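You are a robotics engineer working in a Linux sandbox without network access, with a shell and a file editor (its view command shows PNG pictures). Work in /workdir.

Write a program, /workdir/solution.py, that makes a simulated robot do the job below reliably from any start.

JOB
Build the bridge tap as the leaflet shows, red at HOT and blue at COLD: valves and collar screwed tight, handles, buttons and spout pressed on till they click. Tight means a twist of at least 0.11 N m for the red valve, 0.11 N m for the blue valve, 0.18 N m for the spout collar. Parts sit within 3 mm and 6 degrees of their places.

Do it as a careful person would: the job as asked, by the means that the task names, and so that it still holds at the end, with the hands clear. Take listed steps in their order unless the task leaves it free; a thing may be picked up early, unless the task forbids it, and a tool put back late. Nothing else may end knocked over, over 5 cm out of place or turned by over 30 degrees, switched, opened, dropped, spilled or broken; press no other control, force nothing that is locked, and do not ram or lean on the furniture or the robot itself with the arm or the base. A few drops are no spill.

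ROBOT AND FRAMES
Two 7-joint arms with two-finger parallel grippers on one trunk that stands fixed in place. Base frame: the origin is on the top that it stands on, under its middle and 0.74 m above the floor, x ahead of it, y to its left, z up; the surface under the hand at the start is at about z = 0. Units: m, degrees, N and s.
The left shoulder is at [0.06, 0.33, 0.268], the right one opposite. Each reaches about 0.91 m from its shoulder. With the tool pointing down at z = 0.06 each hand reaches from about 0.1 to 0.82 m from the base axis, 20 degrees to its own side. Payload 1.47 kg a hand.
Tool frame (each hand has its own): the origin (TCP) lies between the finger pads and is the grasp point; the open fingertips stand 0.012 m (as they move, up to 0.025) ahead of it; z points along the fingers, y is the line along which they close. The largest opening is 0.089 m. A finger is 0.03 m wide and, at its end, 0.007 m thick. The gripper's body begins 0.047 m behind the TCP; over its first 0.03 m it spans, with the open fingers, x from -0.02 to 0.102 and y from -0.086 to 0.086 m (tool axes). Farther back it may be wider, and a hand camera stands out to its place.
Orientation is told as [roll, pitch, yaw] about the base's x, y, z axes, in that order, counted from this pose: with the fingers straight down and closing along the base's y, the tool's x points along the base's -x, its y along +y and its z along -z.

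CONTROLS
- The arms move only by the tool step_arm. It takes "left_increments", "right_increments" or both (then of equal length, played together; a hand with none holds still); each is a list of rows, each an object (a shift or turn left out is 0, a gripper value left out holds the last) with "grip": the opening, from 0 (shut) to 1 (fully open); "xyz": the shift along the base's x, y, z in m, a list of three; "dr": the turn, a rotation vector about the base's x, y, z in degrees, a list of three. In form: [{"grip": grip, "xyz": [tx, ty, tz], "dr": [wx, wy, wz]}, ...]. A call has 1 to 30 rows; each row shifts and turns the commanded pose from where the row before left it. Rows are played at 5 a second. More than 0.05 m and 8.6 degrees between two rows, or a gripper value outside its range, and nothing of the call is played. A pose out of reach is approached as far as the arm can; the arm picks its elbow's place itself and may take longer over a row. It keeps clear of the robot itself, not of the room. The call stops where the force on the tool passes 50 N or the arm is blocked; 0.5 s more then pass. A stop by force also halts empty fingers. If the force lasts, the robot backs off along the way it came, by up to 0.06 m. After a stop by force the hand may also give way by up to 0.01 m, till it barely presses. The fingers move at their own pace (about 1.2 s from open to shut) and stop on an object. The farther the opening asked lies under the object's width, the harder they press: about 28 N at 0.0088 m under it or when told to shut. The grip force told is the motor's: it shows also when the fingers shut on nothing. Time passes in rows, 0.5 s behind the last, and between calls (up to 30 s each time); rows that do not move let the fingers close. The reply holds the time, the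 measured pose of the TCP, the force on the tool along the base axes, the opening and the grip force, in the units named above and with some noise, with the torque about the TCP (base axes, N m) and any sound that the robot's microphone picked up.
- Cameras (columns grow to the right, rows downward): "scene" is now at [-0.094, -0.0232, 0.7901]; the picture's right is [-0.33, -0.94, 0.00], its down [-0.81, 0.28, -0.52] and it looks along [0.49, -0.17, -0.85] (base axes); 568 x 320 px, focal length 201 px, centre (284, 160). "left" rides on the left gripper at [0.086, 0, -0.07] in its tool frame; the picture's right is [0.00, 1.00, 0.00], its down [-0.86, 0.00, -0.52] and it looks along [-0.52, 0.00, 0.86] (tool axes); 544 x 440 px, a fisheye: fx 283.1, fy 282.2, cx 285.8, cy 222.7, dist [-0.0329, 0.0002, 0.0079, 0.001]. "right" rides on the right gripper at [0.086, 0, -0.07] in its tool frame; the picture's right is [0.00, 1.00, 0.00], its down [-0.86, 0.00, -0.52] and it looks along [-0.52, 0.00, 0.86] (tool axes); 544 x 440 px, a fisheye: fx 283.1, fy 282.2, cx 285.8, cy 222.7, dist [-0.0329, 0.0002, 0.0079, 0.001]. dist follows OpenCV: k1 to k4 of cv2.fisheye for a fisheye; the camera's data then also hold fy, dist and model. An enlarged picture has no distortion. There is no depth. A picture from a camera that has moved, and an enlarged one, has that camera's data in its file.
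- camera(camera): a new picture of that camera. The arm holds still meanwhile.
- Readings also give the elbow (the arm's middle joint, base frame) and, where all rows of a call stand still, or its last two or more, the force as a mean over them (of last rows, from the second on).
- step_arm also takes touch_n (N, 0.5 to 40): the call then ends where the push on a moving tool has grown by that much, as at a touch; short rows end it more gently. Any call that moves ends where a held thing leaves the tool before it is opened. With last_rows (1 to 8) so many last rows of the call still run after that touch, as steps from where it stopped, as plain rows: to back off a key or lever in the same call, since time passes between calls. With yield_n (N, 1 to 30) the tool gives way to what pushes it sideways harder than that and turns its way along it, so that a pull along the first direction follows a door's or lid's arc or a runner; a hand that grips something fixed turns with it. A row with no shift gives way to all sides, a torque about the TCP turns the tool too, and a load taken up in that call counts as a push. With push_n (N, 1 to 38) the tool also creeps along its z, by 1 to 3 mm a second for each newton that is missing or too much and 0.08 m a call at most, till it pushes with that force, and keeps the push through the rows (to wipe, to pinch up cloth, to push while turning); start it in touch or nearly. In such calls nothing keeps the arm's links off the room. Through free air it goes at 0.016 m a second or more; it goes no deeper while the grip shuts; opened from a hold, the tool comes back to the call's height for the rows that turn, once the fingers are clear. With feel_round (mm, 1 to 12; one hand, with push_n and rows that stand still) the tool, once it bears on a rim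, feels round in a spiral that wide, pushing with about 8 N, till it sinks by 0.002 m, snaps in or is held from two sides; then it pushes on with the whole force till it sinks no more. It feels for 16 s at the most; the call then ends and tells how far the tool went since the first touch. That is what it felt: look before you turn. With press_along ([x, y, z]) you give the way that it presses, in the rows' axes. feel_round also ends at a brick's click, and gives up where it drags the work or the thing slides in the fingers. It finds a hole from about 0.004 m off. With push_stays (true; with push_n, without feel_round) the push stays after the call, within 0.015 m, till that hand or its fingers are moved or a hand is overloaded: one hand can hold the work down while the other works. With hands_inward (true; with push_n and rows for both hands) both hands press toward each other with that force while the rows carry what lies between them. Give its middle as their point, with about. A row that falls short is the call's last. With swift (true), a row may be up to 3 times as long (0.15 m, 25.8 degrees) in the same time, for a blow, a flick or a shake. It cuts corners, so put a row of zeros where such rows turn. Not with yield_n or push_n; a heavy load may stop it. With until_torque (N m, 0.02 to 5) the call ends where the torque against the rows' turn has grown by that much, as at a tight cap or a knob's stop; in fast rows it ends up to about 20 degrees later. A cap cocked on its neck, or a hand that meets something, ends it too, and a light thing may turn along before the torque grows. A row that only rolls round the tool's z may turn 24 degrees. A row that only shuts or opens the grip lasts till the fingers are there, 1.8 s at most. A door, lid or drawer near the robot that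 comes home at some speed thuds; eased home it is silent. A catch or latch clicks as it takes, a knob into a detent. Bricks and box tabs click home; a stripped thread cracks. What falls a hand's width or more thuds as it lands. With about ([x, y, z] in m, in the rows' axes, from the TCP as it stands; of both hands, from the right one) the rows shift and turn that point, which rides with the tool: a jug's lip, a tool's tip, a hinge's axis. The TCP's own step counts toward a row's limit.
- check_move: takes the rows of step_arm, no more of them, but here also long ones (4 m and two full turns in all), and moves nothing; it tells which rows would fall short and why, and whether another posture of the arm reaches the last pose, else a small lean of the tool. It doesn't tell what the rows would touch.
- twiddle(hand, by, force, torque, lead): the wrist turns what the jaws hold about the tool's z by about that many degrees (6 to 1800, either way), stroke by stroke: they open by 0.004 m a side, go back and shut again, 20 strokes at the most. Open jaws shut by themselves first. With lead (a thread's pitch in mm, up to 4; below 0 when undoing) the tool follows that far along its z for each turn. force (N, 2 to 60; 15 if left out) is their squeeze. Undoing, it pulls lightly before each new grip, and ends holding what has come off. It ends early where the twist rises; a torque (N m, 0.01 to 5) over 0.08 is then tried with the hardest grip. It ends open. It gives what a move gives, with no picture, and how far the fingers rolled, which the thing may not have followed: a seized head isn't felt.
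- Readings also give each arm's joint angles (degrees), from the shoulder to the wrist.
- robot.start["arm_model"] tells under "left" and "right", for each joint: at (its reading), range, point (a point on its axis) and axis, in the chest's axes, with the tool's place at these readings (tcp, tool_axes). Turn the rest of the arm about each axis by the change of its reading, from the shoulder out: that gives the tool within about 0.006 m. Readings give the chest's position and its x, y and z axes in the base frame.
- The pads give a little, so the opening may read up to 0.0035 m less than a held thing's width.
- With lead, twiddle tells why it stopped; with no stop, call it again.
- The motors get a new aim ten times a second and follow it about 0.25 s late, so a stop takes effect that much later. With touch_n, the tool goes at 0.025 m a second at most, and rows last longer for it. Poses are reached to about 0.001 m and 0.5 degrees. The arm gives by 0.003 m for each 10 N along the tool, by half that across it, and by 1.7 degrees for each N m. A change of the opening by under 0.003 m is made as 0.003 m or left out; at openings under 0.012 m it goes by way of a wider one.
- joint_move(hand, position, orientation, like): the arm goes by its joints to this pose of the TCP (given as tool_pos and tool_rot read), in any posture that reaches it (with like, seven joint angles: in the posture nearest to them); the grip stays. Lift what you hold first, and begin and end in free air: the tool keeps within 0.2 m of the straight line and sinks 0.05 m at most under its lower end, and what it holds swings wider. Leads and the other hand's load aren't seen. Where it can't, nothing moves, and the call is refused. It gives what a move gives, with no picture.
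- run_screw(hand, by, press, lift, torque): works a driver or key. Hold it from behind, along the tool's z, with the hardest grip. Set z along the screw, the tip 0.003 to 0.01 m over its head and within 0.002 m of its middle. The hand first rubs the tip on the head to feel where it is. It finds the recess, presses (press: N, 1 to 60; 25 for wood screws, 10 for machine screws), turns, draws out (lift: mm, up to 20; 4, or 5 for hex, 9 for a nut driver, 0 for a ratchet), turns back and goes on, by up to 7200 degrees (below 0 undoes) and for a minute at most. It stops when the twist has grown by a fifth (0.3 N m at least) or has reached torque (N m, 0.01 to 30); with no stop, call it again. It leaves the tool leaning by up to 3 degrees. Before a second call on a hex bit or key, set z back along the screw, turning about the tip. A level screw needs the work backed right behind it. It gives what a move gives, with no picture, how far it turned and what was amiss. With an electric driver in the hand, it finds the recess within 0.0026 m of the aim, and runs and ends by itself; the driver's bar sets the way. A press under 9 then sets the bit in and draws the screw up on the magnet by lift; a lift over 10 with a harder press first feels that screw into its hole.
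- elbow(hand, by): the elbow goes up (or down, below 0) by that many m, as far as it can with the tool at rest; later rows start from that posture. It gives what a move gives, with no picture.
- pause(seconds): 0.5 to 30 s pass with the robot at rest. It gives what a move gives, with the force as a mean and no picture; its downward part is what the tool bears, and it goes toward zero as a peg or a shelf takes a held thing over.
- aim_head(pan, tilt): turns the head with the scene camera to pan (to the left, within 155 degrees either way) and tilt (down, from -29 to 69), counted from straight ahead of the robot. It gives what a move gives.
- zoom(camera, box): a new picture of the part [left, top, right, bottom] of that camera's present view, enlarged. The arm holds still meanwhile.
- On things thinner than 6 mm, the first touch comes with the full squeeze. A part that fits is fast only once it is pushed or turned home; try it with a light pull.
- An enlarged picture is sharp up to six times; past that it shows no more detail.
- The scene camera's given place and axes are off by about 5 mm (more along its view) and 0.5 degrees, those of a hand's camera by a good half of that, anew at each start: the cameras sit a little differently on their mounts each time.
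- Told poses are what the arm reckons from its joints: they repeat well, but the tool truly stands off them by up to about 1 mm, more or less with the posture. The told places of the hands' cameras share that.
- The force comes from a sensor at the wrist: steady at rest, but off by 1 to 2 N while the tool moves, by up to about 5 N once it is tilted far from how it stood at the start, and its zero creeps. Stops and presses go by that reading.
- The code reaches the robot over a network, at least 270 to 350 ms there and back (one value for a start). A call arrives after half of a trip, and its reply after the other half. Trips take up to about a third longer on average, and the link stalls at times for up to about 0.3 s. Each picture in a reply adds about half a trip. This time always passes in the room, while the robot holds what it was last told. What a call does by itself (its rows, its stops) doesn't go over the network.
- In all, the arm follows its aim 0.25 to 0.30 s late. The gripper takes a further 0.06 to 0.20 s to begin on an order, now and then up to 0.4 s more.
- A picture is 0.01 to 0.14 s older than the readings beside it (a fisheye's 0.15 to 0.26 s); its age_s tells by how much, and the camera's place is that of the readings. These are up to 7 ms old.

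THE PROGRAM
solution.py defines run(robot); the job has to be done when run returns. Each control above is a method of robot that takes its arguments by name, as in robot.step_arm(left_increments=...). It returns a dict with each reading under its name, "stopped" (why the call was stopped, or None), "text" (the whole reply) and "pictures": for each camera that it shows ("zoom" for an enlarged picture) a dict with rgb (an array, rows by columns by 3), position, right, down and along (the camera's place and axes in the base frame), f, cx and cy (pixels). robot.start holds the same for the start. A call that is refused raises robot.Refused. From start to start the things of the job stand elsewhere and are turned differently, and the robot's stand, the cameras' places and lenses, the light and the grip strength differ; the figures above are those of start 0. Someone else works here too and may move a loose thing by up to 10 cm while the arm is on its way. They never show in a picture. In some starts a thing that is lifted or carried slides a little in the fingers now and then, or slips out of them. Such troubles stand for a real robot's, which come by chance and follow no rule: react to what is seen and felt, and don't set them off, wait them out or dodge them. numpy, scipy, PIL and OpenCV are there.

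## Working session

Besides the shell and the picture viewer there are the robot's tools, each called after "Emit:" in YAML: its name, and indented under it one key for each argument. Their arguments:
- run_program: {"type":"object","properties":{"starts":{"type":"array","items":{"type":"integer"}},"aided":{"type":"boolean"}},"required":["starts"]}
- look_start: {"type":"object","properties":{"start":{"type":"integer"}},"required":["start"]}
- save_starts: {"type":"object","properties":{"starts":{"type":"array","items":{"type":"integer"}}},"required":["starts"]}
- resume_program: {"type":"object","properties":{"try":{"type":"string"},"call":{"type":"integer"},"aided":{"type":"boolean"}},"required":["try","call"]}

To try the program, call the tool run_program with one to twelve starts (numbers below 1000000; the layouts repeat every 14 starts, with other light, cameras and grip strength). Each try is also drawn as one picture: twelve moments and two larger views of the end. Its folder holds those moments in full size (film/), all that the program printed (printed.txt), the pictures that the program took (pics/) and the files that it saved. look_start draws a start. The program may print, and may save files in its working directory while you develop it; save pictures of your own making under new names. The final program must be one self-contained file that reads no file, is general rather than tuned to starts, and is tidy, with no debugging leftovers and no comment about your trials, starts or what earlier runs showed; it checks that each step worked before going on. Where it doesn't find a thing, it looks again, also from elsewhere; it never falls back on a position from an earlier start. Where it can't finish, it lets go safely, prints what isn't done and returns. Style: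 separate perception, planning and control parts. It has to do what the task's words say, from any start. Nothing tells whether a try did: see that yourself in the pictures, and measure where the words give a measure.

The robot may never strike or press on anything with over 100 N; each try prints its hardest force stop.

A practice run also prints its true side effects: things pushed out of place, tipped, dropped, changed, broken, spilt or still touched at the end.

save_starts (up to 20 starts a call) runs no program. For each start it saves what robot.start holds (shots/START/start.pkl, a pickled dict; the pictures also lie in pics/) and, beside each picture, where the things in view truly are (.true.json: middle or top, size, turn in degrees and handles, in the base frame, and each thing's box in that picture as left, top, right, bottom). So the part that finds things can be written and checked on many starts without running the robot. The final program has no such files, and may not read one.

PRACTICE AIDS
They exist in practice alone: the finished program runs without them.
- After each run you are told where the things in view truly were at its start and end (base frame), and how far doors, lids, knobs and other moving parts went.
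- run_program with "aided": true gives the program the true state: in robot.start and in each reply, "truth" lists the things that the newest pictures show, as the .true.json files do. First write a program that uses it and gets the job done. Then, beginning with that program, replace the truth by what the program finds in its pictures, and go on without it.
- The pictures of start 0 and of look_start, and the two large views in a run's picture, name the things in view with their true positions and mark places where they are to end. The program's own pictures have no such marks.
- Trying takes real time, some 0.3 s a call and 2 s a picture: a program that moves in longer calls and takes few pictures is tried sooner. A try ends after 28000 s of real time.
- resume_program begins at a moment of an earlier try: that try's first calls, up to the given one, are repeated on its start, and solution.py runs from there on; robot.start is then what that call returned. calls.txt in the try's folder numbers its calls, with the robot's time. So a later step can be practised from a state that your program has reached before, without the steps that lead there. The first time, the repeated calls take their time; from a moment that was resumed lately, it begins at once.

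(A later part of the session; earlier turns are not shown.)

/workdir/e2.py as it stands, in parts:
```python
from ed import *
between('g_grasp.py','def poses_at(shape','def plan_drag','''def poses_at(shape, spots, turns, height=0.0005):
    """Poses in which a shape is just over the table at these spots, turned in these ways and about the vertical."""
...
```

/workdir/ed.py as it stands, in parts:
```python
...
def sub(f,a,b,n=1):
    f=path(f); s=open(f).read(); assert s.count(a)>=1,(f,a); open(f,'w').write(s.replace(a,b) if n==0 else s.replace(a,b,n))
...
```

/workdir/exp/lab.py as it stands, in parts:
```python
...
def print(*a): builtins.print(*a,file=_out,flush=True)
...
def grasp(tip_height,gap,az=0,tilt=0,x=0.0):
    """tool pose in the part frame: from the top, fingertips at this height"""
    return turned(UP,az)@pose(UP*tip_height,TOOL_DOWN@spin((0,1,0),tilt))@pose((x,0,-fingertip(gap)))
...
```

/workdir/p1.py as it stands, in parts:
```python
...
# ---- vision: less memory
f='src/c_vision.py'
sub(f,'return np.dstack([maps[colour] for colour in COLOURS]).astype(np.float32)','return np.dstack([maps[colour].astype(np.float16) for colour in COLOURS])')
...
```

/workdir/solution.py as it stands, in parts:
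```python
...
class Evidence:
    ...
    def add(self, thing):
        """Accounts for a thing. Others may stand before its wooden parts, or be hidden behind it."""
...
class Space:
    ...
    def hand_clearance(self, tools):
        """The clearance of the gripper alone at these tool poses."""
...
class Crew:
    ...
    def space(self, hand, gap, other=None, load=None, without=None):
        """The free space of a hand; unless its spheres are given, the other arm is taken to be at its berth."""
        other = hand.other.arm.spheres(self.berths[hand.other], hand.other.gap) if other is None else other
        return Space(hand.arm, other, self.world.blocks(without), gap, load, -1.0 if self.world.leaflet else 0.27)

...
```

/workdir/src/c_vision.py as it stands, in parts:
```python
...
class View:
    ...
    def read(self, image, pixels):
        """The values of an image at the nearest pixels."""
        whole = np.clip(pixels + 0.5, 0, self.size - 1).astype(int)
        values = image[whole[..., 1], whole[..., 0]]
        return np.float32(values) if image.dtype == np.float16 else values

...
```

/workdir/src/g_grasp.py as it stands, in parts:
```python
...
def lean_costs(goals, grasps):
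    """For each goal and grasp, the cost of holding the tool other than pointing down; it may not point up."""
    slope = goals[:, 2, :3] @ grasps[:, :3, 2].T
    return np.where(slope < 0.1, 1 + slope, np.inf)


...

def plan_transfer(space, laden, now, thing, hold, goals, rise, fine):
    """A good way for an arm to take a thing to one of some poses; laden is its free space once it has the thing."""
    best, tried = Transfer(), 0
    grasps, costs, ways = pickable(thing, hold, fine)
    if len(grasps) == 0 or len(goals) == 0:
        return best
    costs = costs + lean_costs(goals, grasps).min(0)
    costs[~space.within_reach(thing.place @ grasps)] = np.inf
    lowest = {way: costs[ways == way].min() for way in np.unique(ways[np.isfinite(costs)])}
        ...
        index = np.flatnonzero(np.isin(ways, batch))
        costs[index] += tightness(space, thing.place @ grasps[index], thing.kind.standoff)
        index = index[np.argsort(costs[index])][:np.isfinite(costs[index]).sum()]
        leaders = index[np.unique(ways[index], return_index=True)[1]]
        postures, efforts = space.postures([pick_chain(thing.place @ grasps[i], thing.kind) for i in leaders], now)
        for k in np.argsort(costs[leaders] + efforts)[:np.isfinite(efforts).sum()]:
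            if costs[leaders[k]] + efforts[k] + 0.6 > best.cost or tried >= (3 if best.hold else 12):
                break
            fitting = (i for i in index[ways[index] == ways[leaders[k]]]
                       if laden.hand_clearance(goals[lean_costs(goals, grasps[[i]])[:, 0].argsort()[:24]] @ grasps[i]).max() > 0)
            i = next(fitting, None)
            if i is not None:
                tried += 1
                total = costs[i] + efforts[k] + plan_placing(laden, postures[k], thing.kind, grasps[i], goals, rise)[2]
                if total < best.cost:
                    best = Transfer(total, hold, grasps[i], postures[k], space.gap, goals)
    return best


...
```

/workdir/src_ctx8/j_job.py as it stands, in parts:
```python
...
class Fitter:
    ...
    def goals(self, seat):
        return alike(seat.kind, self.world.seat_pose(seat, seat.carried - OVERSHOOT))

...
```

```bash
cd /workdir && cat src/j_job.py
```

```text
# ======================================================================
# THE JOB
# ======================================================================

ATTEMPTS = 9
PLAY, LEAST_PLAY = 0.012, 0.007
CLEAR = 0.035
# Where a part is aimed, one try after another: mm off its seat along the line of sight and across it.
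AIMS = ((0, 0), (0, 0), (-1.4, 0), (1.4, 0), (0, 1.2), (0, -1.2))


def matched(kind, T, model):
    """The pose model, turned about its axis as near to T as the look of a thing of this kind allows."""
    off = heading((model[:3, :3].T @ T[:3, :3])[:, 0])
    return model @ turned(UP, off - wrap(off, kind.period) if kind.period > 60 else off)


class Porter:
    """Picks parts up, carries them and puts them down on the table."""

    def __init__(self, crew):
        self.crew, self.world, self.hands = crew, crew.world, crew.hands
        self.feet = np.array([np.zeros(3)] + [hand.arm.shoulder * (1, 1, 0) for hand in self.hands])

    def obstacles(self, girth, without=None):
        """What stands on the table, with the robot's feet as posts of some radius."""
        things = [thing for thing in self.world.things if thing is not without]
        return Obstacles(blocks_of(things) + [(pose(foot), (0, 0, 0.3), girth) for foot in self.feet])

    def spots(self, avoid):
        return free_spots(self.world.table, self.obstacles(0.13), self.world.tap.place[:3, 3], self.feet, avoid)

    def transfers(self, thing, holds, goal_sets, rise, fine):
        """The ways in which the hands can take a thing to the first set of goals that is within their reach."""
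        for goals in goal_sets:
            found = []
            for hand, hold in itertools.product(self.hands, holds):
                gap = hold.width + (LEAST_PLAY if fine else PLAY)
                spaces = self.crew.space(hand, gap), self.crew.space(hand, gap, None, finger_cover(hold.least), thing)
                found.append((hand, plan_transfer(*spaces, hand.joints, thing, hold, goals, rise, fine)))
            if any(transfer.hold for _, transfer in found):
                return found
        return []

    def found_again(self, hand, thing):
        """A thing as the hand above it sees it, or None."""
        view = hand.look(thing.middle, max(0.07, thing.kind.shape.radius))
        if self.world.upset(thing):
            seen = self.world.reconsider([view], thing)
        else:
            found = [seen for seen in self.world.update(view) if seen.kind is thing.kind]
            seen = min(found, key=lambda seen: apart(seen.middle, thing.middle), default=None)
        if seen is None or apart(seen.middle, thing.middle) > (0.05 if seen.trust > 1 else 0.012):
            self.crew.wonder_about(thing.middle)
            return None
        return seen

    def as_planned(self, hand, seen, thing, transfer):
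        """Whether a thing that is seen anew can still be taken as was planned."""
        if np.linalg.norm(seen.middle - thing.middle) > 0.012 or angle(seen.place[:3, 2], thing.place[:3, 2]) > 15:
            return False
        seen.place = matched(seen.kind, thing.place, seen.place)
        return self.crew.space(hand, transfer.gap).hand_clearance((seen.place @ transfer.grasp)[None])[0] > -0.0012

    def pick(self, hand, thing, transfer):
        """Takes a thing up."""
        tool, hold = thing.place @ transfer.grasp, transfer.hold
        hand.glide(backed(tool, thing.kind.standoff))
        hand.creep(tool)
        hand.grip(0)
        if not hold.fits(hand.gap):
            hand.grip(transfer.gap)
            self.world.fallen.add(thing.kind)
            raise Trouble(f"the {thing.kind.name} did not come between the fingers as it should")
        self.world.forget(thing)
        place = inverse(hand.tool) @ thing.place
        place[1, 3] = inverse(transfer.grasp)[1, 3]
        hand.load = Thing(thing.kind, place)
        way = thing.place[:3, 2] if thing.place[2, 2] > 0.8 else UP
        hand.glide(shifted(hand.target, way * HOVER), 0.012)
        self.look_at_load(hand)

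    def look_at_load(self, hand, view=None):
        """Finds how a part sits in the fingers now; true if it was made out."""
        held = hand.held
        view = view or hand.look(apply(held.place, UP * 0.02) if held.kind is SPOUT else held.middle, 0.045)
        tool = view.screens[0][1]
        thing, share = in_fingers(view, Thing(held.kind, tool @ hand.load.place), tool)
        if share > 0.5:
            hand.load = Thing(held.kind, inverse(tool) @ thing.place)
        return share > 0.5

    def carry(self, hand, goals, rise, gap, graces=(0, 0.002, 0.004)):
        """Takes a held part to above one of the goals, or to above one that is higher by a grace; gives it."""
        space = self.crew.space(hand, gap, load=finger_cover(hand.gap))
        for grace in graces:
            lifted = pose(UP * grace) @ goals
            goal, posture, _ = plan_placing(space, hand.joints, hand.load.kind, inverse(hand.load.place), lifted, rise)
            if goal is not None:
                self.crew.send(hand, posture)
                return goal
        raise NoWay(f"the {hand.load.kind.name} cannot be set down as it is held")

    def put_down(self, hand, goals, gap, graces=(0, 0.002, 0.004)):
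        goal = self.carry(hand, goals, HOVER, gap, graces)
        known = self.look_at_load(hand)
        tool = goal @ inverse(hand.load.place)
        hand.glide(raised(tool, 0.02), 0.02 if known else 0.005, touch_n=3)
        hand.glide(raised(tool, -0.006 - apply(goal, hand.load.kind.shape.cloud)[:, 2].min()), 0.003, touch_n=2.5)
        thing = hand.let_go(gap)
        self.world.loose.append(Thing(thing.kind, thing.place, 1.0))
        if thing.place[2, 2] < 0.95 or not known:
            self.world.fallen.add(thing.kind)

    def drag(self, thing):
        """Draws a thing that cannot be gripped clear of its neighbours, with the shut fingertips on its top."""
        top, shifts = plan_drag(thing, self.obstacles(0.07, thing), self.world.table)
        for shift in shifts:
            tools = [touching(top + off * shift + UP * 0.001, axes)
                     for off in (0, 0.12) for axes in leant(np.eye(4), [0], range(0, 360, 30))]
            with contextlib.suppress(NoWay):
                hand, chain = self.crew.visit([[raised(T, HOVER), T, shifted(T, shift)] for T in tools], 0, thing)
                seen = self.found_again(hand, thing)
                if seen and apart(seen.middle, thing.middle) < 0.012:
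                    tool = shifted(chain[1], seen.middle - thing.middle)
                    hand.glide(raised(tool, 0.012))
                    hand.glide(raised(tool, -0.006), 0.002, touch_n=4)
                    hand.glide(shifted(hand.target, shift), 0.003, push_n=5)
                    hand.glide(raised(hand.target, HOVER), 0.01)
                    seen.place = shifted(seen.place, shift)
                    self.world.fallen.add(thing.kind)
                return
        raise NoWay(f"the {thing.kind.name} cannot be reached")

    def recover(self):
        """Gets the hands free and clear of things, and sets down what they still hold."""
        for hand in self.hands:
            for _ in range(3):
                with contextlib.suppress(Trouble):
                    self.free(hand)
                    break

    def free(self, hand):
        load, hand.load = hand.load, None
        hand.play([{}] * 5)
        if load and hand.empty:
            self.world.fallen.add(load.kind)
            self.crew.wonder_about(hand.tool[:3, 3])
        elif load:
            hand.load = load
        elif hand.reading("grasp_force") > 5 and not hand.empty:
            hand.grip(hand.gap + LEAST_PLAY)
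        for _ in range(1 if hand.load else 3):
            if self.crew.space(hand, 0).hand_clearance(hand.tool[None])[0] < 0.015:
                hand.glide(raised(hand.tool, HOVER) if hand.load else backed(hand.tool, 0.04), 0.005, touch_n=15)
        if hand.load:
            self.unload(hand)

    def unload(self, hand):
        """Puts a held part down: in a pose that it can keep, or else as it hangs when the tool points down."""
        self.look_at_load(hand)
        kind, spots, gap = hand.load.kind, self.spots(np.zeros(3)), hand.gap + PLAY
        for goals in put_downs(kind, spots):
            with contextlib.suppress(NoWay):
                return self.put_down(hand, goals, gap)
        hanging = poses_at(kind.shape, spots, [TOOL_DOWN @ hand.load.place[:3, :3]])
        self.put_down(hand, hanging, gap, (0, 0.004, 0.01, 0.02))


class Step:
    """One step of the leaflet: a part is fetched, set on its seat and made fast.

    handled tells whether the part has been in a hand, screwed how far it was turned, and setbacks
    what has come of each way to fetch it, so that another is tried.
    """

    def __init__(self, porter, seat):
        self.porter, self.crew, self.world = porter, porter.crew, porter.world
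        self.seat, self.kind, self.clicks = seat, seat.kind, porter.crew.link.clicks
        self.handled, self.tight, self.screwed, self.vain_presses, self.resets = False, False, 0.0, 0, 0
        self.setbacks = collections.Counter()

    @property
    def mounted(self):
        return self.world.mounted.get(self.seat)

    @property
    def fast(self):
        return self.tight or self.seat.clicks and self.crew.link.clicks > self.clicks

    def do(self):
        """Does the step, and tries again where something goes wrong."""
        for attempt in range(ATTEMPTS):
            try:
                if self.handled:
                    self.review()
                if not self.mounted:
                    self.bring(attempt)
                if self.seat.pitch and not self.fast:
                    self.screw()
                if self.seat.clicks and not self.fast:
                    self.press()
                return
            except Trouble as trouble:
                last = trouble
                self.porter.recover()
        raise last

    # ---- Fetching ----

    def bring(self, attempt):
        """Fetches the part and sets it on its seat; if it cannot go there at once, it is first moved elsewhere."""
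        porter, seen = self.porter, None
        for _ in range(8):
            thing, seen = seen or self.crew.locate(self.kind, attempt), None
            self.world.unsure = []
            hand, transfer, direct = self.choose(thing)
            if hand is None:
                porter.drag(thing)
                continue
            self.setbacks[hand, direct] += 0.7
            self.crew.send(hand, transfer.posture, transfer.gap)
            seen = porter.found_again(hand, thing)
            if seen and porter.as_planned(hand, seen, thing, transfer):
                porter.pick(hand, seen, transfer)
                self.handled = True
                if direct:
                    return self.insert(hand, transfer)
                porter.put_down(hand, transfer.goals, transfer.gap)
                self.setbacks.update({(either, False): 2 for either in porter.hands})
                seen = None
        raise Trouble(f"the {self.kind.name} could not be picked up")

    def to_seat(self, thing, fine):
        """The ways to take a thing to the seat."""
        seat = self.seat
        goals = alike(self.kind, self.world.seat_pose(seat, seat.carried - OVERSHOOT))
        return self.porter.transfers(thing, self.kind.holds[:1], [goals], seat.mouth + CLEAR - seat.carried, fine)

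    def to_table(self, thing, fine):
        """The ways to take a thing to a free spot; the spout is laid so that it can go on from there, if it can be."""
        kind, spots = self.kind, self.porter.spots(thing.middle)
        goal_sets = list(put_downs(kind, spots, 0.007 if fine and kind.falls else 0.0005))
        if kind is SPOUT:
            handy = (T for T in goal_sets[0] if T[2, 1] * thing.place[2, 1] > -0.5
                     and any(transfer.cost < 6 for _, transfer in self.to_seat(Thing(kind, T), False)))
            goal_sets.insert(0, np.array(list(itertools.islice(handy, 12))))
        return self.porter.transfers(thing, kind.holds, goal_sets, HOVER, fine)

    def choose(self, thing, directs=(True, False)):
        """The hand and the transfer for a thing, and whether it goes to its seat or to a free spot; or Nones."""
        best, least, detour = (None, None, None), np.inf, 5 if self.kind is SPOUT else 2.2
        for fine, direct in itertools.product((False, True), directs):
            extra = {hand: 1.5 * fine + detour * (not direct) + self.setbacks[hand, direct] for hand in self.crew.hands}
            if least < min(extra.values()) + 1.3:
                continue
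            for hand, transfer in (self.to_seat if direct else self.to_table)(thing, fine):
                cost = transfer.cost + extra[hand] + 10 * bool(transfer.hold and transfer.goals[0, 2, 2] < -0.9)
                if cost < least:
                    best, least = (hand, transfer, direct), cost
        return best

    # ---- Setting in ----

    def aim(self, hand, offset):
        """Lines the held part up just above its seat, or an offset from there; gives how much higher the seat seems."""
        seat, world = self.seat, self.world
        for _ in range(4):
            mouth = world.seat_pose(seat, seat.mouth)[:3, 3]
            view = hand.look((hand.held.place[:3, 3] + mouth) / 2 + UP * 0.006, 0.055)
            if not self.porter.look_at_load(hand, view) and not self.porter.look_at_load(hand):
                raise Trouble(f"the {self.kind.name} was not made out in the fingers")
            rise, share = world.align(view, seat, [hand.held.screen])
            if share <= 0.4:
                raise Trouble("the tap was not made out")
            goal = matched(self.kind, hand.held.place, world.seat_pose(seat, seat.mouth + rise + 0.012))
            goal = shifted(goal, spin(UP, heading(mouth - view.eye)) @ np.r_[offset, 0] * MM)
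            step = difference(goal, hand.held.place)
            hand.glide(goal @ inverse(hand.load.place), 0.01)
            if np.linalg.norm(step[:3]) < 0.003 and np.linalg.norm(step[3:]) < np.radians(3):
                break
        return rise

    def set_in(self, hand, hold, rise):
        """Lowers the held part, and presses it home if it clicks and is held firmly; true if it went in.

        A part that is not held firmly must not bear on anything on the way, as it would tip in the fingers and jam.
        """
        seat, zero = self.seat, hand.force
        if not hand.lower(hand.held.place[2, 3] - rise - seat.carried):
            return False
        if hold.firm:
            return not seat.clicks or hand.press(zero)
        return (hand.force - zero)[2] < 5 or hand.held.place[2, 3] - rise < seat.carried + 0.0005

    def insert(self, hand, transfer):
        """Takes the held part to its seat and leaves it there."""
        seat = self.seat
        self.porter.carry(hand, transfer.goals, seat.mouth + CLEAR - seat.carried, transfer.gap)
        hand.creep(raised(hand.target, -0.012))
        for offset in AIMS:
            rise = self.aim(hand, offset)
            height = hand.target[2, 3]
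            if self.set_in(hand, transfer.hold, rise):
                break
            hand.relieve()
            hand.glide(raised(hand.target, height - hand.target[2, 3]), 0.005)
        else:
            raise Trouble(f"the {seat.name} did not go in")
        if seat.carried > seat.rest + 0.002:
            hand.glide(raised(hand.target, seat.rest - seat.carried), 0.002, touch_n=2.5)
        self.world.unsure = [hand.held]
        hand.let_go(transfer.gap)
        self.check(hand)

    # ---- Checking ----

    def see(self, hand):
        """The part on the seat as a hand sees it from where it is, or None.

        If it sits right, it counts as mounted from then on.
        """
        world, seat, kind = self.world, self.seat, self.kind
        height = seat.home if self.fast else max(seat.home, seat.rest - self.screwed / 360 * seat.pitch)
        meant = Thing(kind, world.seat_pose(seat, height))
        world.mounted.pop(seat, None)
        view = hand.look(meant.middle, 0.11) if kind is SPOUT else hand.look(apply(meant.place, UP * 0.015), 0.06)
        rise, _ = world.align(view, seat, [meant.screen])
        thing = world.on_seat(view, seat, rise) or (meant if self.fast else None)
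        world.unsure, leeway = [thing or meant], 0.009 if kind is SPOUT else 0.003
        if thing and seat.home - leeway < thing.place[2, 3] < height + leeway and angle(thing.place[:3, 2], UP) < 6:
            self.accept(pose(meant.place[:3, 3], axes_from(UP, thing.place[:3, 0])))
        return thing

    def accept(self, place):
        """Counts the part as mounted at a pose, unless it is the spout and does not point as on the leaflet."""
        swivel = wrap(heading(place[:3, 0]) - heading(self.world.seat_pose(self.seat, 0)[:3, 0]))
        if self.kind is not SPOUT or abs(swivel) < 5.5:
            self.world.mounted[self.seat], self.world.unsure = Thing(self.kind, place), []

    def check(self, hand):
        """Makes sure that the part sits right."""
        thing = self.see(hand)
        if not self.mounted:
            raise Trouble(f"the {self.seat.name} " + ("does not sit right" if thing else "is not on its seat"))

    def hover(self, place, point, gap):
        """Takes a hand to above a point of a thing, upright if it can; gives it and the pose that touches the point."""
        first = self.crew.rng.uniform(0, 60)
        for leans in ([0], [-25, 25], [-45, 45]):
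            turns = np.arange(0, 360, 90) if any(leans) else first + np.arange(0, 360, 60)
            tools = [touching(apply(place, point), axes) for axes in leant(place, leans, turns)]
            with contextlib.suppress(NoWay):
                hand, chain = self.crew.visit([[raised(T, HOVER), raised(T, 0.003)] for T in tools], gap)
                return hand, raised(chain[0], -HOVER)
        raise NoWay(f"neither hand can get above the {self.seat.name}")

    def review(self):
        """After trouble: looks at the seat anew, and lifts a part that is askew there and sets it in again."""
        place = self.world.seat_pose(self.seat, self.seat.mouth)
        thing = self.see(self.hover(place, UP * (self.kind.height + 0.005), 0.05)[0])
        if thing is None:
            self.handled, self.screwed = False, 0.0
            self.world.fallen.add(self.kind)
            if self.kind is SPOUT:
                self.world.unsure = []
            return
        if not self.mounted and (self.fast or self.screwed > 180):
            self.accept(thing.place)
        if not self.mounted or self.vain_presses >= 2:
            self.reset(thing)

    def reset(self, thing):
        """Lifts a part that is askew on its seat and sets it in again.

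        If the fingers cannot right it, or if that was tried in vain, it is put on the table to be fetched anew.
        """
        directs = (True, False) if self.kind.holds[0].firm and self.resets % 2 == 0 else (False,)
        thing.trust, self.vain_presses, self.resets, self.world.unsure = 1.0, 0, self.resets + 1, []
        self.world.mounted.pop(self.seat, None)
        self.world.loose.append(thing)
        self.world.fallen.add(self.kind)
        try:
            hand, transfer, direct = self.choose(thing, directs)
            if hand is None:
                raise NoWay(f"the {self.seat.name} is askew and cannot be gripped")
            self.crew.send(hand, transfer.posture, transfer.gap)
            self.porter.pick(hand, thing, transfer)
        except Trouble:
            self.world.forget(thing)
            self.world.unsure = [thing]
            raise
        self.clicks = self.crew.link.clicks
        if direct:
            self.insert(hand, transfer)
        else:
            self.porter.put_down(hand, transfer.goals, transfer.gap)

    # ---- Making fast ----

    def grips(self):
        """The tool poses from which the part on its seat can be turned."""
        height, step = (0.0225, 60) if self.kind.period else (0.01, 20)
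        return np.array([from_above(self.mounted.place @ turned(UP, turn), height, self.kind.holds[0].least)
                         for turn in range(0, 360, step)])

    def screw(self):
        """Screws the part tight, stroke by stroke."""
        crew, gap = self.crew, self.kind.holds[0].width + 0.009
        plans = [(hand, *plan_strokes(crew.space(hand, gap), hand.joints, self.grips(), self.kind.standoff))
                 for hand in crew.hands]
        hand, _, posture, stroke = min(plans, key=lambda plan: plan[1])
        if posture is None:
            raise NoWay(f"the {self.seat.name} cannot be reached for turning")
        crew.send(hand, posture, gap)
        self.check(hand)
        grip = max(self.grips(), key=lambda T: T[:3, 0] @ hand.tool[:3, 0])
        if not self.kind.period:
            grip = pose(grip[:3, 3], axes_from(-UP, hand.tool[:3, 0]))
        hand.glide(raised(grip, 0.035))
        hand.creep(grip)
        while not self.tight:
            went = self.stroke(hand, stroke)
            hand.grip(gap)
            if not self.tight:
                hand.turn(-went, 0, 24)
        hand.glide(raised(hand.target, self.kind.standoff), 0.01)
        self.check(hand)

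    def stroke(self, hand, stroke):
        """Grips the part and turns it through a stroke or till it is tight: briskly at first, by feel near the end."""
        seat, zero, went, before = self.seat, hand.reading("moment")[2], 0.0, self.screwed
        thread = (seat.rest - seat.home) / seat.pitch * 360
        if before > thread + 400:
            self.screwed = 0.0
            raise Trouble(f"the {seat.name} does not get tight")
        hand.grip(0)
        if not self.kind.holds[0].fits(hand.gap):
            raise Trouble(f"the {seat.name} was not gripped as it should be")
        twist, easy = 0.0, 4
        while went < stroke - 2.5 and not self.tight:
            free = min(stroke, thread - 60 - before) - went
            if free > 15 and easy >= 4:
                went, easy = went + hand.turn(free, seat.pitch, 20, until_torque=0.1), 0
            else:
                step = 5 if twist < 0.05 else 3 if twist < seat.tight else 1.2
                went += hand.turn(min(stroke - went, step), seat.pitch, 20)
                twist = hand.reading("moment")[2] - zero
                easy = easy + 1 if twist < 0.05 else 0
            self.screwed, self.tight = before + went, twist > 2.4 * seat.tight
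        return went

    def press(self):
        """Presses the part home with the shut fingertips."""
        summit = np.array([SUMMIT[0] if self.kind is SPOUT else 0, 0, self.kind.height])
        hand, tool = self.hover(self.mounted.place, summit, 0)
        self.check(hand)
        tool, zero = touching(apply(self.mounted.place, summit), tool[:3, :3]), hand.force
        hand.glide(raised(tool, 0.015))
        hand.glide(raised(tool, -0.008), 0.003, touch_n=4)
        hand.press(zero)
        hand.glide(raised(tool, HOVER))
        self.check(hand)
        if not self.fast:
            self.vain_presses += 1
            raise Trouble(f"the {self.seat.name} did not click")


def run(robot):
    todo, crew = list(SEATS), None
    try:
        crew = Crew(robot)
        crew.survey()
        while todo:
            Step(Porter(crew), todo[0]).do()
            todo.pop(0)
        print("The tap is built.")
    except Trouble as trouble:
        print(f"Stopped because {trouble}. Not done: {', '.join(seat.name for seat in todo)}.")
    for hand in crew.hands if crew else ():
        with contextlib.suppress(Trouble):
            crew.park(hand)
```

```bash
cd /workdir && python3 - <<'E'
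from ed import *
sub('g_grasp.py','''            fitting = (i for i in index[ways[index] == ways[leaders[k]]]
                       if laden.hand_clearance(goals[lean_costs(goals, grasps[[i]])[:, 0].argsort()[:24]] @ grasps[i]).max() > 0)
            i = next(fitting, None)
''','''            i = next((i for i in index[ways[index] == ways[leaders[k]]] if has_room(laden, goals, grasps[i])), None)
''')
sub('g_grasp.py','''def plan_transfer(space''','''def has_room(space, goals, grasp):
    """Whether the hand with this grasp is free at one of the goals that suit the grasp best."""
    best = lean_costs(goals, grasp[None])[:, 0].argsort()[:24]
    return space.hand_clearance(goals[best] @ grasp).max() > 0


def plan_transfer(space''')
s=open('src/c_vision.py').read()
open('src/c_vision.py','w').write(s.rstrip('\n')+'\n\n\n')
sub('j_job.py','''    handled tells whether the part has been in a hand, screwed how far it was turned, and setbacks
    what has come of each way to fetch it, so that another is tried.
''','''    handled tells whether the part has been in a hand, screwed how far it was turned, and setbacks
    what has come of each way to fetch it, so that another is taken the next time.
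''')
E
./mk.sh; awk 'length>120{print FILENAME":"FNR": "$0}' solution.py; python3 -m pycodestyle --max-line-length=120 solution.py 2>&1 | head; python3 - <<'E'
import re
s=open('/workdir/solution.py').read()
print(len(s.splitlines()), 'lines; 4+ newlines:', len(re.findall(r'\n{4,}',s)))
import ast
t=ast.parse(s)
names=set()
for n in ast.walk(t):
    if isinstance(n,(ast.FunctionDef,ast.ClassDef)): names.add(n.name)
for n in t.body:
    if isinstance(n,ast.Assign):
        for x in ast.walk(n.targets[0]):
            if isinstance(x,ast.Name): names.add(x.id)
for n in sorted(names):
    if len(re.findall(r'\b'+n+r'\b',s))<2: print('unused',n)
print([l for l in s.splitlines() if 'open(' in l or 'pickle' in l or 'truth' in l or 'print(' in l])
E
```

```text
python3.13: No module named pycodestyle
3003 lines; 4+ newlines: 0
unused __len__
['        print("The tap is built.")', '        print(f"Stopped because {trouble}. Not done: {\', \'.join(seat.name for seat in todo)}.")']
```

```bash
cd /workdir && cat src/h_control.py src/i_crew.py
```

```text
# ======================================================================
# CONTROL
# ======================================================================

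FULL_GAP = 0.0888
SIDEWAYS_GIVE = np.array([0.0002, 0.0002, 0.0])


def camera_pose(picture):
    return pose(picture["position"], axes_from(picture["along"], picture["right"]))


class Link:
    """The line to the robot; it keeps the newest readings and counts the clicks that are heard."""

    def __init__(self, robot):
        self.robot, self.readings, self.clicks = robot, dict(robot.start), 0
        self.hands = [Hand(self, side) for side in HANDS]

    def call(self, name, **arguments):
        try:
            reply = getattr(self.robot, name)(**arguments)
        except self.robot.Refused as refusal:
            raise Refusal(f"{name} was refused: {refusal}") from None
        self.readings.update(reply)
        self.clicks += any(sound in str(reply.get("heard")) for sound in ("snap", "click"))
        return reply


class Hand:
    """One arm with its gripper and its camera.

    target is the pose that the tool was last told, and load the thing that it holds, placed in the tool frame.
    """

    def __init__(self, link, side):
        self.link, self.side, self.load = link, side, None
        start = link.robot.start
        self.arm = Arm(start["arm_model"][side], pose(start["chest position"], np.transpose(start["chest axes"])))
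        self.lens = start["pictures"][side]
        self.told_mount = inverse(self.tool) @ camera_pose(self.lens)
        self.mount, self.target = self.told_mount, self.tool

    def reading(self, name):
        return np.array(self.link.readings[f"{self.side}_{name}"], float)

    @property
    def tool(self):
        turn = Rotation.from_euler("xyz", self.reading("tool_rot"), degrees=True)
        return pose(self.reading("tool_pos"), turn.as_matrix() @ TOOL_DOWN)

    @property
    def joints(self):
        return self.reading("joint angles")

    @property
    def gap(self):
        return float(self.reading("finger_gap"))

    @property
    def force(self):
        return self.reading("contact_force")

    @property
    def other(self):
        return next(hand for hand in self.link.hands if hand is not self)

    @property
    def spheres(self):
        return self.arm.spheres(self.joints, self.gap)

    @property
    def held(self):
        """The thing in the fingers, placed in the base frame."""
        return Thing(self.load.kind, self.tool @ self.load.place)

    @property
    def empty(self):
        return self.gap < 0.008

    def checked(self, reply, may_stop=False):
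        """Whether a move was stopped; it is trouble if it may not be, or if the load is lost."""
        if self.load and (self.empty or "left the tool" in (reply["stopped"] or "")):
            raise Trouble(f"the {self.load.kind.name} slipped out of the fingers")
        if reply["stopped"] and not may_stop:
            raise Trouble(f"the {self.side} arm was stopped: {reply['stopped']}")
        return bool(reply["stopped"])

    def play(self, rows, **options):
        """Plays rows; true if one of the options ended them."""
        return self.checked(self.link.call("step_arm", **{f"{self.side}_increments": rows}, **options), bool(options))

    def move(self, step, count=1, rest=0, **options):
        """Moves the tool by a step, as nudged takes it, in so many rows and then rests for some more."""
        row = {"xyz": (step[:3] / count).tolist(), "dr": np.degrees(step[3:] / count).tolist()}
        way = nudged(self.target, np.outer(np.linspace(0, 1, 400), step))
        self.target = way[-1]
        stopped = self.play([row] * count + [{}] * rest, **options)
        if stopped:
            self.target = way[np.linalg.norm((way - self.tool) * (0.1, 0.1, 0.1, 1), axis=(1, 2)).argmin()]
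        return stopped

    def glide(self, goal, stride=0.02, **options):
        """Moves the tool straight to a pose."""
        lag = difference(self.target, self.tool)
        if np.linalg.norm(lag[:3]) > 0.005 or np.linalg.norm(lag[3:]) > np.radians(4):
            self.target = self.tool
        step = difference(goal, self.target)
        count = max(np.linalg.norm(step[:3]) / stride, np.degrees(np.linalg.norm(step[3:])) / 8)
        return self.move(step, int(np.clip(np.ceil(count), 1, 28)), **options)

    def creep(self, goal):
        """Moves the tool gently to a pose, where nothing should be in its way."""
        if self.glide(goal, 0.005, touch_n=7):
            raise Trouble(f"the {self.side} hand met something")
        if np.linalg.norm((self.tool - goal)[:3, 3]) > 0.003:
            raise Trouble(f"the {self.side} hand fell short")

    def shift(self, shift):
        self.move(np.r_[shift, 0, 0, 0], rest=2)

    def relieve(self):
        """Takes the strain off the tool, by telling it to be where it is."""
        if np.linalg.norm((self.tool - self.target)[:3, 3]) > 0.0012:
            self.shift((self.tool - self.target)[:3, 3])

    def lower(self, depth):
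        """Lowers the tool gently and gives way sideways where its load rubs; true if it got that far."""
        zero, floor, heights, touched = self.force, self.tool[2, 3] - depth, [], False
        while self.tool[2, 3] > floor + 0.0012 and (len(heights) < 9 or heights[-9] - heights[-1] > 0.0015):
            force = self.force - zero
            if touched or np.linalg.norm(force) > 2:
                self.shift(force * SIDEWAYS_GIVE - UP * np.clip((8 - force[2]) * 0.0004, -0.001, 0.0022))
                touched = False
            else:
                touched = self.glide(raised(self.target, floor - OVERSHOOT - self.target[2, 3]), 0.003, touch_n=3)
            heights.append(self.tool[2, 3])
        return self.tool[2, 3] < floor + 0.002

    def grip(self, gap, rest=0):
        self.play([{"grip": float(np.clip(gap / FULL_GAP, 0, 1))}] + [{}] * rest)

    def let_go(self, gap):
        """Eases the grip, so that the load settles, then opens and withdraws; gives the thing as it was let go."""
        self.relieve()
        thing, self.load = self.held, None
        for opening in (self.gap, self.gap + 0.003, gap):
            self.grip(opening, rest=1)
        self.creep(backed(self.target, 0.025))
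        self.glide(backed(self.target, thing.kind.standoff - 0.025))
        return thing

    def swing(self, posture):
        """Goes by the joints to a posture; false if the arm took quite another one."""
        goal = self.arm.tool([posture])[0]
        with warnings.catch_warnings():
            warnings.simplefilter("ignore")
            turn = Rotation.from_matrix(goal[:3, :3] @ TOOL_DOWN).as_euler("xyz", degrees=True)
        reply = self.link.call("joint_move", hand=self.side, position=goal[:3, 3].tolist(),
                               orientation=turn.tolist(), like=[float(q) for q in posture])
        self.target = goal
        self.checked(reply)
        return np.linalg.norm(self.spheres - self.arm.spheres(posture, self.gap), axis=1).max() < 0.07

    def follow(self, route, hop):
        """Follows a route in hops so short that the joints go straight; false if the arm strayed from it."""
        postures = [posture for a, b in zip(route, route[1:])
                    for posture in np.linspace(a, b, 2 + int(np.abs(b - a) @ JOINT_SWEEP / hop))[1:]]
        followed = all(self.swing(posture) for posture in postures)
        self.play([{}])
        return followed

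    def press(self, zero):
        """Presses down harder and harder till something clicks or gives way; true if it met anything."""
        clicks, start, hardest = self.link.clicks, self.tool[:3, 3], 0.0
        for _ in range(22):
            force, went = self.force - zero, self.tool[:3, 3] - start
            hardest, drift = max(hardest, force[2]), went * (1, 1, 0)
            gave_way = went[2] < -0.007 or np.linalg.norm(drift) > 0.005
            if self.link.clicks > clicks or np.linalg.norm(force) > 44 or gave_way:
                break
            self.shift(0.7 * force * SIDEWAYS_GIVE - 0.5 * drift - UP * (0.003 if force[2] < 10 else 0.0015))
        self.relieve()
        return self.link.clicks > clicks or hardest > 8

    def turn(self, degrees, pitch, pace, **options):
        """Turns the tool clockwise about the vertical, following a thread; gives how far it went."""
        count, before = int(np.ceil(abs(degrees) / pace)), heading(self.tool[:3, 0])
        step = np.array([0, 0, -pitch * degrees / 360, 0, 0, -np.radians(degrees)])
        self.move(step, count, 2 * (count == 1), **options)
        return degrees / 2 + wrap(before - heading(self.tool[:3, 0]) - degrees / 2)

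    def pixel_of(self, point):
        """Where a point is in the fisheye picture."""
        x, y, z = apply(inverse(self.tool @ self.mount), point)
        off = np.arctan2(np.hypot(x, y), z)
        bent = off * (1 + sum(k * off ** (2 * n + 2) for n, k in enumerate(self.lens["dist"])))
        return np.array([self.lens["cx"], self.lens["cy"]]) + self.lens["f"] * bent * unit([x, y])

    def picture(self, centre, half):
        """An enlarged picture of a square of the fisheye picture."""
        centre = np.clip(centre, half, np.array(self.lens["rgb"].shape[1::-1]) - half)
        box = [int(v) for v in np.r_[centre - half, centre + half]]
        return self.link.call("zoom", camera=self.side, box=box)["pictures"]["zoom"]

    def zoom(self, centre, half):
        picture = self.picture(centre, half)
        tool, own = camera_pose(picture) @ inverse(self.told_mount), self.spheres
        own = own[np.linalg.norm(own[:, :3] - apply(tool, (0, 0, 0.01)), axis=1) > 0.04 + 0.3 * self.gap]
        return View(picture, tool @ self.mount, np.vstack([own, self.other.spheres]),
                    [(fingers_shape(self.gap), tool)])

    def framing(self, point, radius):
        """The middle and half size of the square that shows what is within a radius of a point."""
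        distance = np.linalg.norm(point - (self.tool @ self.mount)[:3, 3])
        return self.pixel_of(point), np.clip(self.lens["f"] * np.arctan(radius / distance), 40, 170)

    def look(self, point, radius):
        return self.zoom(*self.framing(point, radius))

    def look_about(self):
        """A view of most of what the camera can see."""
        centre, half = np.array([self.lens["cx"], self.lens["cy"]]), 0.35 * self.lens["f"]
        return stitched([self.zoom(centre + 0.97 * half * np.array(corner), half)
                         for corner in itertools.product((-1, 1), (-1, 1))])

    def calibrate(self):
        """Finds where the camera truly sits, from the look of the fingers; true if they were made out."""
        shots = []
        for gap in (FULL_GAP, 0.04, 0.016):
            self.grip(gap)
            self.play([{}])
            shots.append((self.picture(*self.framing(apply(self.tool, (0, 0, 0.005)), 0.03 + gap / 2)), self.gap))
        mount, share = true_mount(self.told_mount, shots)
        if share > 0.7:
            self.mount = mount
        return share > 0.7


class Crew:
    """Moves the two arms through the world, one at a time while the other waits, and looks at things."""

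    def __init__(self, robot):
        self.link, self.rng = Link(robot), np.random.default_rng(0)
        self.hands, scene = self.link.hands, robot.start["pictures"]["scene"]
        view = View(scene, camera_pose(scene), np.vstack([hand.spheres for hand in self.hands]))
        table = find_table(view, np.array([hand.arm.shoulder for hand in self.hands]))
        self.world, self.calibrated, self.hints = World(table), set(), []
        self.cells = table.cells(0.035)
        self.interest = np.exp(-(np.linalg.norm(self.cells - table.place[:3, 3] / 2, axis=1) / 0.7) ** 2)
        self.busy = self.interest ** 4
        self.berths = {hand: self.berth_for(hand) for hand in self.hands}

    def berth_for(self, hand):
        space = self.space(hand, FULL_GAP, hand.other.spheres)
        return plan_berth(space, hand.joints, self.world.table, self.cells, self.busy)

    def space(self, hand, gap, other=None, load=None, without=None):
        """The free space of a hand; unless its spheres are given, the other arm is taken to be at its berth."""
        other = hand.other.arm.spheres(self.berths[hand.other], hand.other.gap) if other is None else other
        return Space(hand.arm, other, self.world.blocks(without), gap, load, -1.0 if self.world.leaflet else 0.27)

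    def travel(self, hand, posture):
        load = cover_of(*hand.load.screen) if hand.load else None
        for hop in (0.9, 0.5, 0.3, 0.2):
            route = self.space(hand, hand.gap, hand.other.spheres, load).route(hand.joints, posture, self.rng)
            if route is None:
                break
            with contextlib.suppress(Refusal):
                if hand.follow(route, hop):
                    return
        raise NoWay(f"the {hand.side} arm found no way")

    def parked(self, hand):
        return np.linalg.norm(hand.spheres - hand.arm.spheres(self.berths[hand], hand.gap), axis=1).max() < 0.07

    def park(self, hand):
        """Takes an arm to its berth, or to a new one if the way there is barred by now."""
        if not self.parked(hand):
            try:
                self.travel(hand, self.berths[hand])
            except NoWay:
                self.berths[hand] = self.berth_for(hand)
                self.travel(hand, self.berths[hand])

    def send(self, hand, posture, gap=None):
        """Gets the other arm out of the way, sets the fingers and takes an arm to a posture."""
        self.park(hand.other)
        if gap is not None and gap < hand.gap:
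            hand.grip(gap)
        self.travel(hand, posture)
        if gap is not None and gap > hand.gap + 0.002:
            hand.grip(gap)

    def visit(self, chains, gap, without=None):
        """Takes the hand that does it best to the start of one of these chains of tool poses; gives both."""
        plans = [(hand, *self.space(hand, gap, without=without).postures(chains, hand.joints)) for hand in self.hands]
        hand, postures, costs = min(plans, key=lambda plan: plan[2].min())
        if not np.isfinite(costs).any():
            raise NoWay("neither hand can get to the work")
        self.send(hand, postures[costs.argmin()], gap)
        return hand, chains[costs.argmin()]

    def go_looking(self, hands, eyes, cells, interest):
        """Takes one of the hands to where it sees most of interest; gives it and the cells in sight, or Nones."""
        screens, options = Obstacles(blocks_of(self.world.fixed) + MAST.blocks), []
        for hand in hands:
            space = self.space(hand, LOOKING_GAP)
            gain, posture, seen = best_lookout(space, hand.joints, screens, eyes, cells, interest)
            options.append((gain * (0.9 if self.parked(hand) else 1), hand, posture, seen))
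        for gain, hand, posture, seen in sorted(options, key=lambda option: -option[0]):
            with contextlib.suppress(NoWay):
                if gain > 0:
                    self.send(hand, posture, LOOKING_GAP)
                    if hand not in self.calibrated and hand.calibrate():
                        self.calibrated.add(hand)
                    return hand, seen
        return None, None

    def look_wide(self, hands, height):
        """A view of the part of the table that has been seen least, or None."""
        eyes = self.world.table.cells(0.14) + UP * height
        hand, seen = self.go_looking(hands, eyes, self.cells, self.interest)
        self.interest = self.interest * (self.rng.uniform(0.1, 1, len(self.cells)) if hand is None else 1 - 0.9 * seen)
        self.interest /= self.interest.max()
        return hand and hand.look_about()

    def look_near(self, hands, point, radius, offsets):
        """A view of what is within a radius of a point on the table, from one of these offsets; or None."""
        foot = point * (1, 1, 0)
        cells = np.array([foot] + [foot + share * radius * level(way) for share in (0.15, 0.33, 0.65)
                                   for way in range(0, 360, 60)])
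        hand, seen = self.go_looking(hands, point + offsets, cells, np.repeat((4.0, 1.5, 0.7, 0.3), (1, 6, 6, 6)))
        return hand.look(point, radius) if hand and seen[0] else None

    def inspect(self, point):
        """The loose things that are seen around a point from near by."""
        ring = np.array([level(way) for way in self.rng.uniform(0, 60) + np.arange(0, 360, 60)])
        for height, reach in ((0.29, 0.06), (0.4, 0.15)):
            view = self.look_near(self.hands, point, 0.14, reach * ring + UP * height)
            if view:
                return self.world.update(view)
        return []

    def look_round(self, point, radius):
        """Views of what is within a radius of a point on the table, from up to three sides."""
        views = []
        for side in self.rng.uniform(0, 120) + np.array([0, 120, 240]):
            offsets = np.array([(height + radius) * (UP + 0.55 * level(side + off))
                                for height in (0.15, 0.24) for off in (0, -35, 35)])
            views.append(self.look_near(self.hands, point, radius, offsets))
        return [view for view in views if view]

    def read_labels(self):
        """Looks at the four corners of the tap's base, where its labels may be."""
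        world, turn = self.world, self.rng.uniform(0, 60)
        corners = apply(world.tap.place, [LABEL * (x, y, 1) for x in (-1, 1) for y in (-1, 1)])
        eyes = np.array([corners.mean(0) + UP * 0.42 + 0.05 * level(turn + 60 * k) for k in range(6)])
        hand, _ = self.go_looking(self.hands, eyes, corners, np.ones(4))
        view = hand and hand.look(corners.mean(0), 0.2)
        if view and world.learn_ground(view):
            world.read_labels([view])

    def survey(self):
        """Finds the tap, the leaflet and as many of the other things as can be found."""
        world, views = self.world, []
        for count in range(8):
            view = self.look_wide([self.hands[count]] if count < 2 else self.hands, 0.5)
            if view and world.learn_ground(view):
                views = views[-2:] + [view]
            if world.tap is None and count >= 1:
                world.find_fixtures(views)
            while world.tap and views:
                world.update(views.pop(0))
            if world.tap and not world.hot:
                self.read_labels()
            if world.hot and (count >= 3 or not world.missing()):
                break
        if not world.hot:
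            raise Trouble("the tap with its labels was not found")
        if not world.known(SPOUT):
            with contextlib.suppress(Trouble):
                self.locate(SPOUT, looks=3)

    def wonder_about(self, point):
        """Makes the next search go to the surroundings of a point first."""
        self.hints = [point * (1, 1, 0)]
        self.interest = 0.05 + np.exp(-(np.linalg.norm(self.cells - point * (1, 1, 0), axis=1) / 0.2) ** 2)

    def verify(self, thing):
        """A thing as it is seen from near by, and from several sides if it may have fallen; or None."""
        found = [new for new in self.inspect(thing.middle) if new.kind is thing.kind]
        best = max(found, key=lambda new: new.trust - 4 * apart(new.middle, thing.middle), default=None)
        if not self.world.upset(thing):
            return best
        best = best or thing
        return self.world.reconsider(self.look_round(best.middle, thing.kind.shape.radius + 0.035), best)

    def locate(self, kind, choice=0, looks=14):
        """A loose thing of a kind, freshly seen from near by."""
        world, checked = self.world, []
        for count in range(looks):
            known = world.known(kind)
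            hints = self.hints + [thing.middle for thing in world.loose if thing.kind is kind.bed or thing.trust < 1]
            hints = [hint for hint in hints if all(apart(hint, point) > 0.05 for point in checked)]
            if known:
                thing = known[choice % len(known) if known[-1].trust > 1 else 0]
                found = self.verify(thing)
                if found:
                    self.hints = []
                    return found
                self.wonder_about(thing.middle)
                thing.trust -= 1
                if thing.trust < -0.5:
                    world.forget(thing)
            elif hints and count % 3 != 1:
                checked.append(hints[0])
                self.inspect(hints[0])
            else:
                view = self.look_wide(self.hands, 0.5 if count < 5 else 0.36)
                if count >= 4:
                    world.fallen.add(kind)
                if view is not None:
                    world.update(view)
        raise Trouble(f"the {kind.name} was not found")
```

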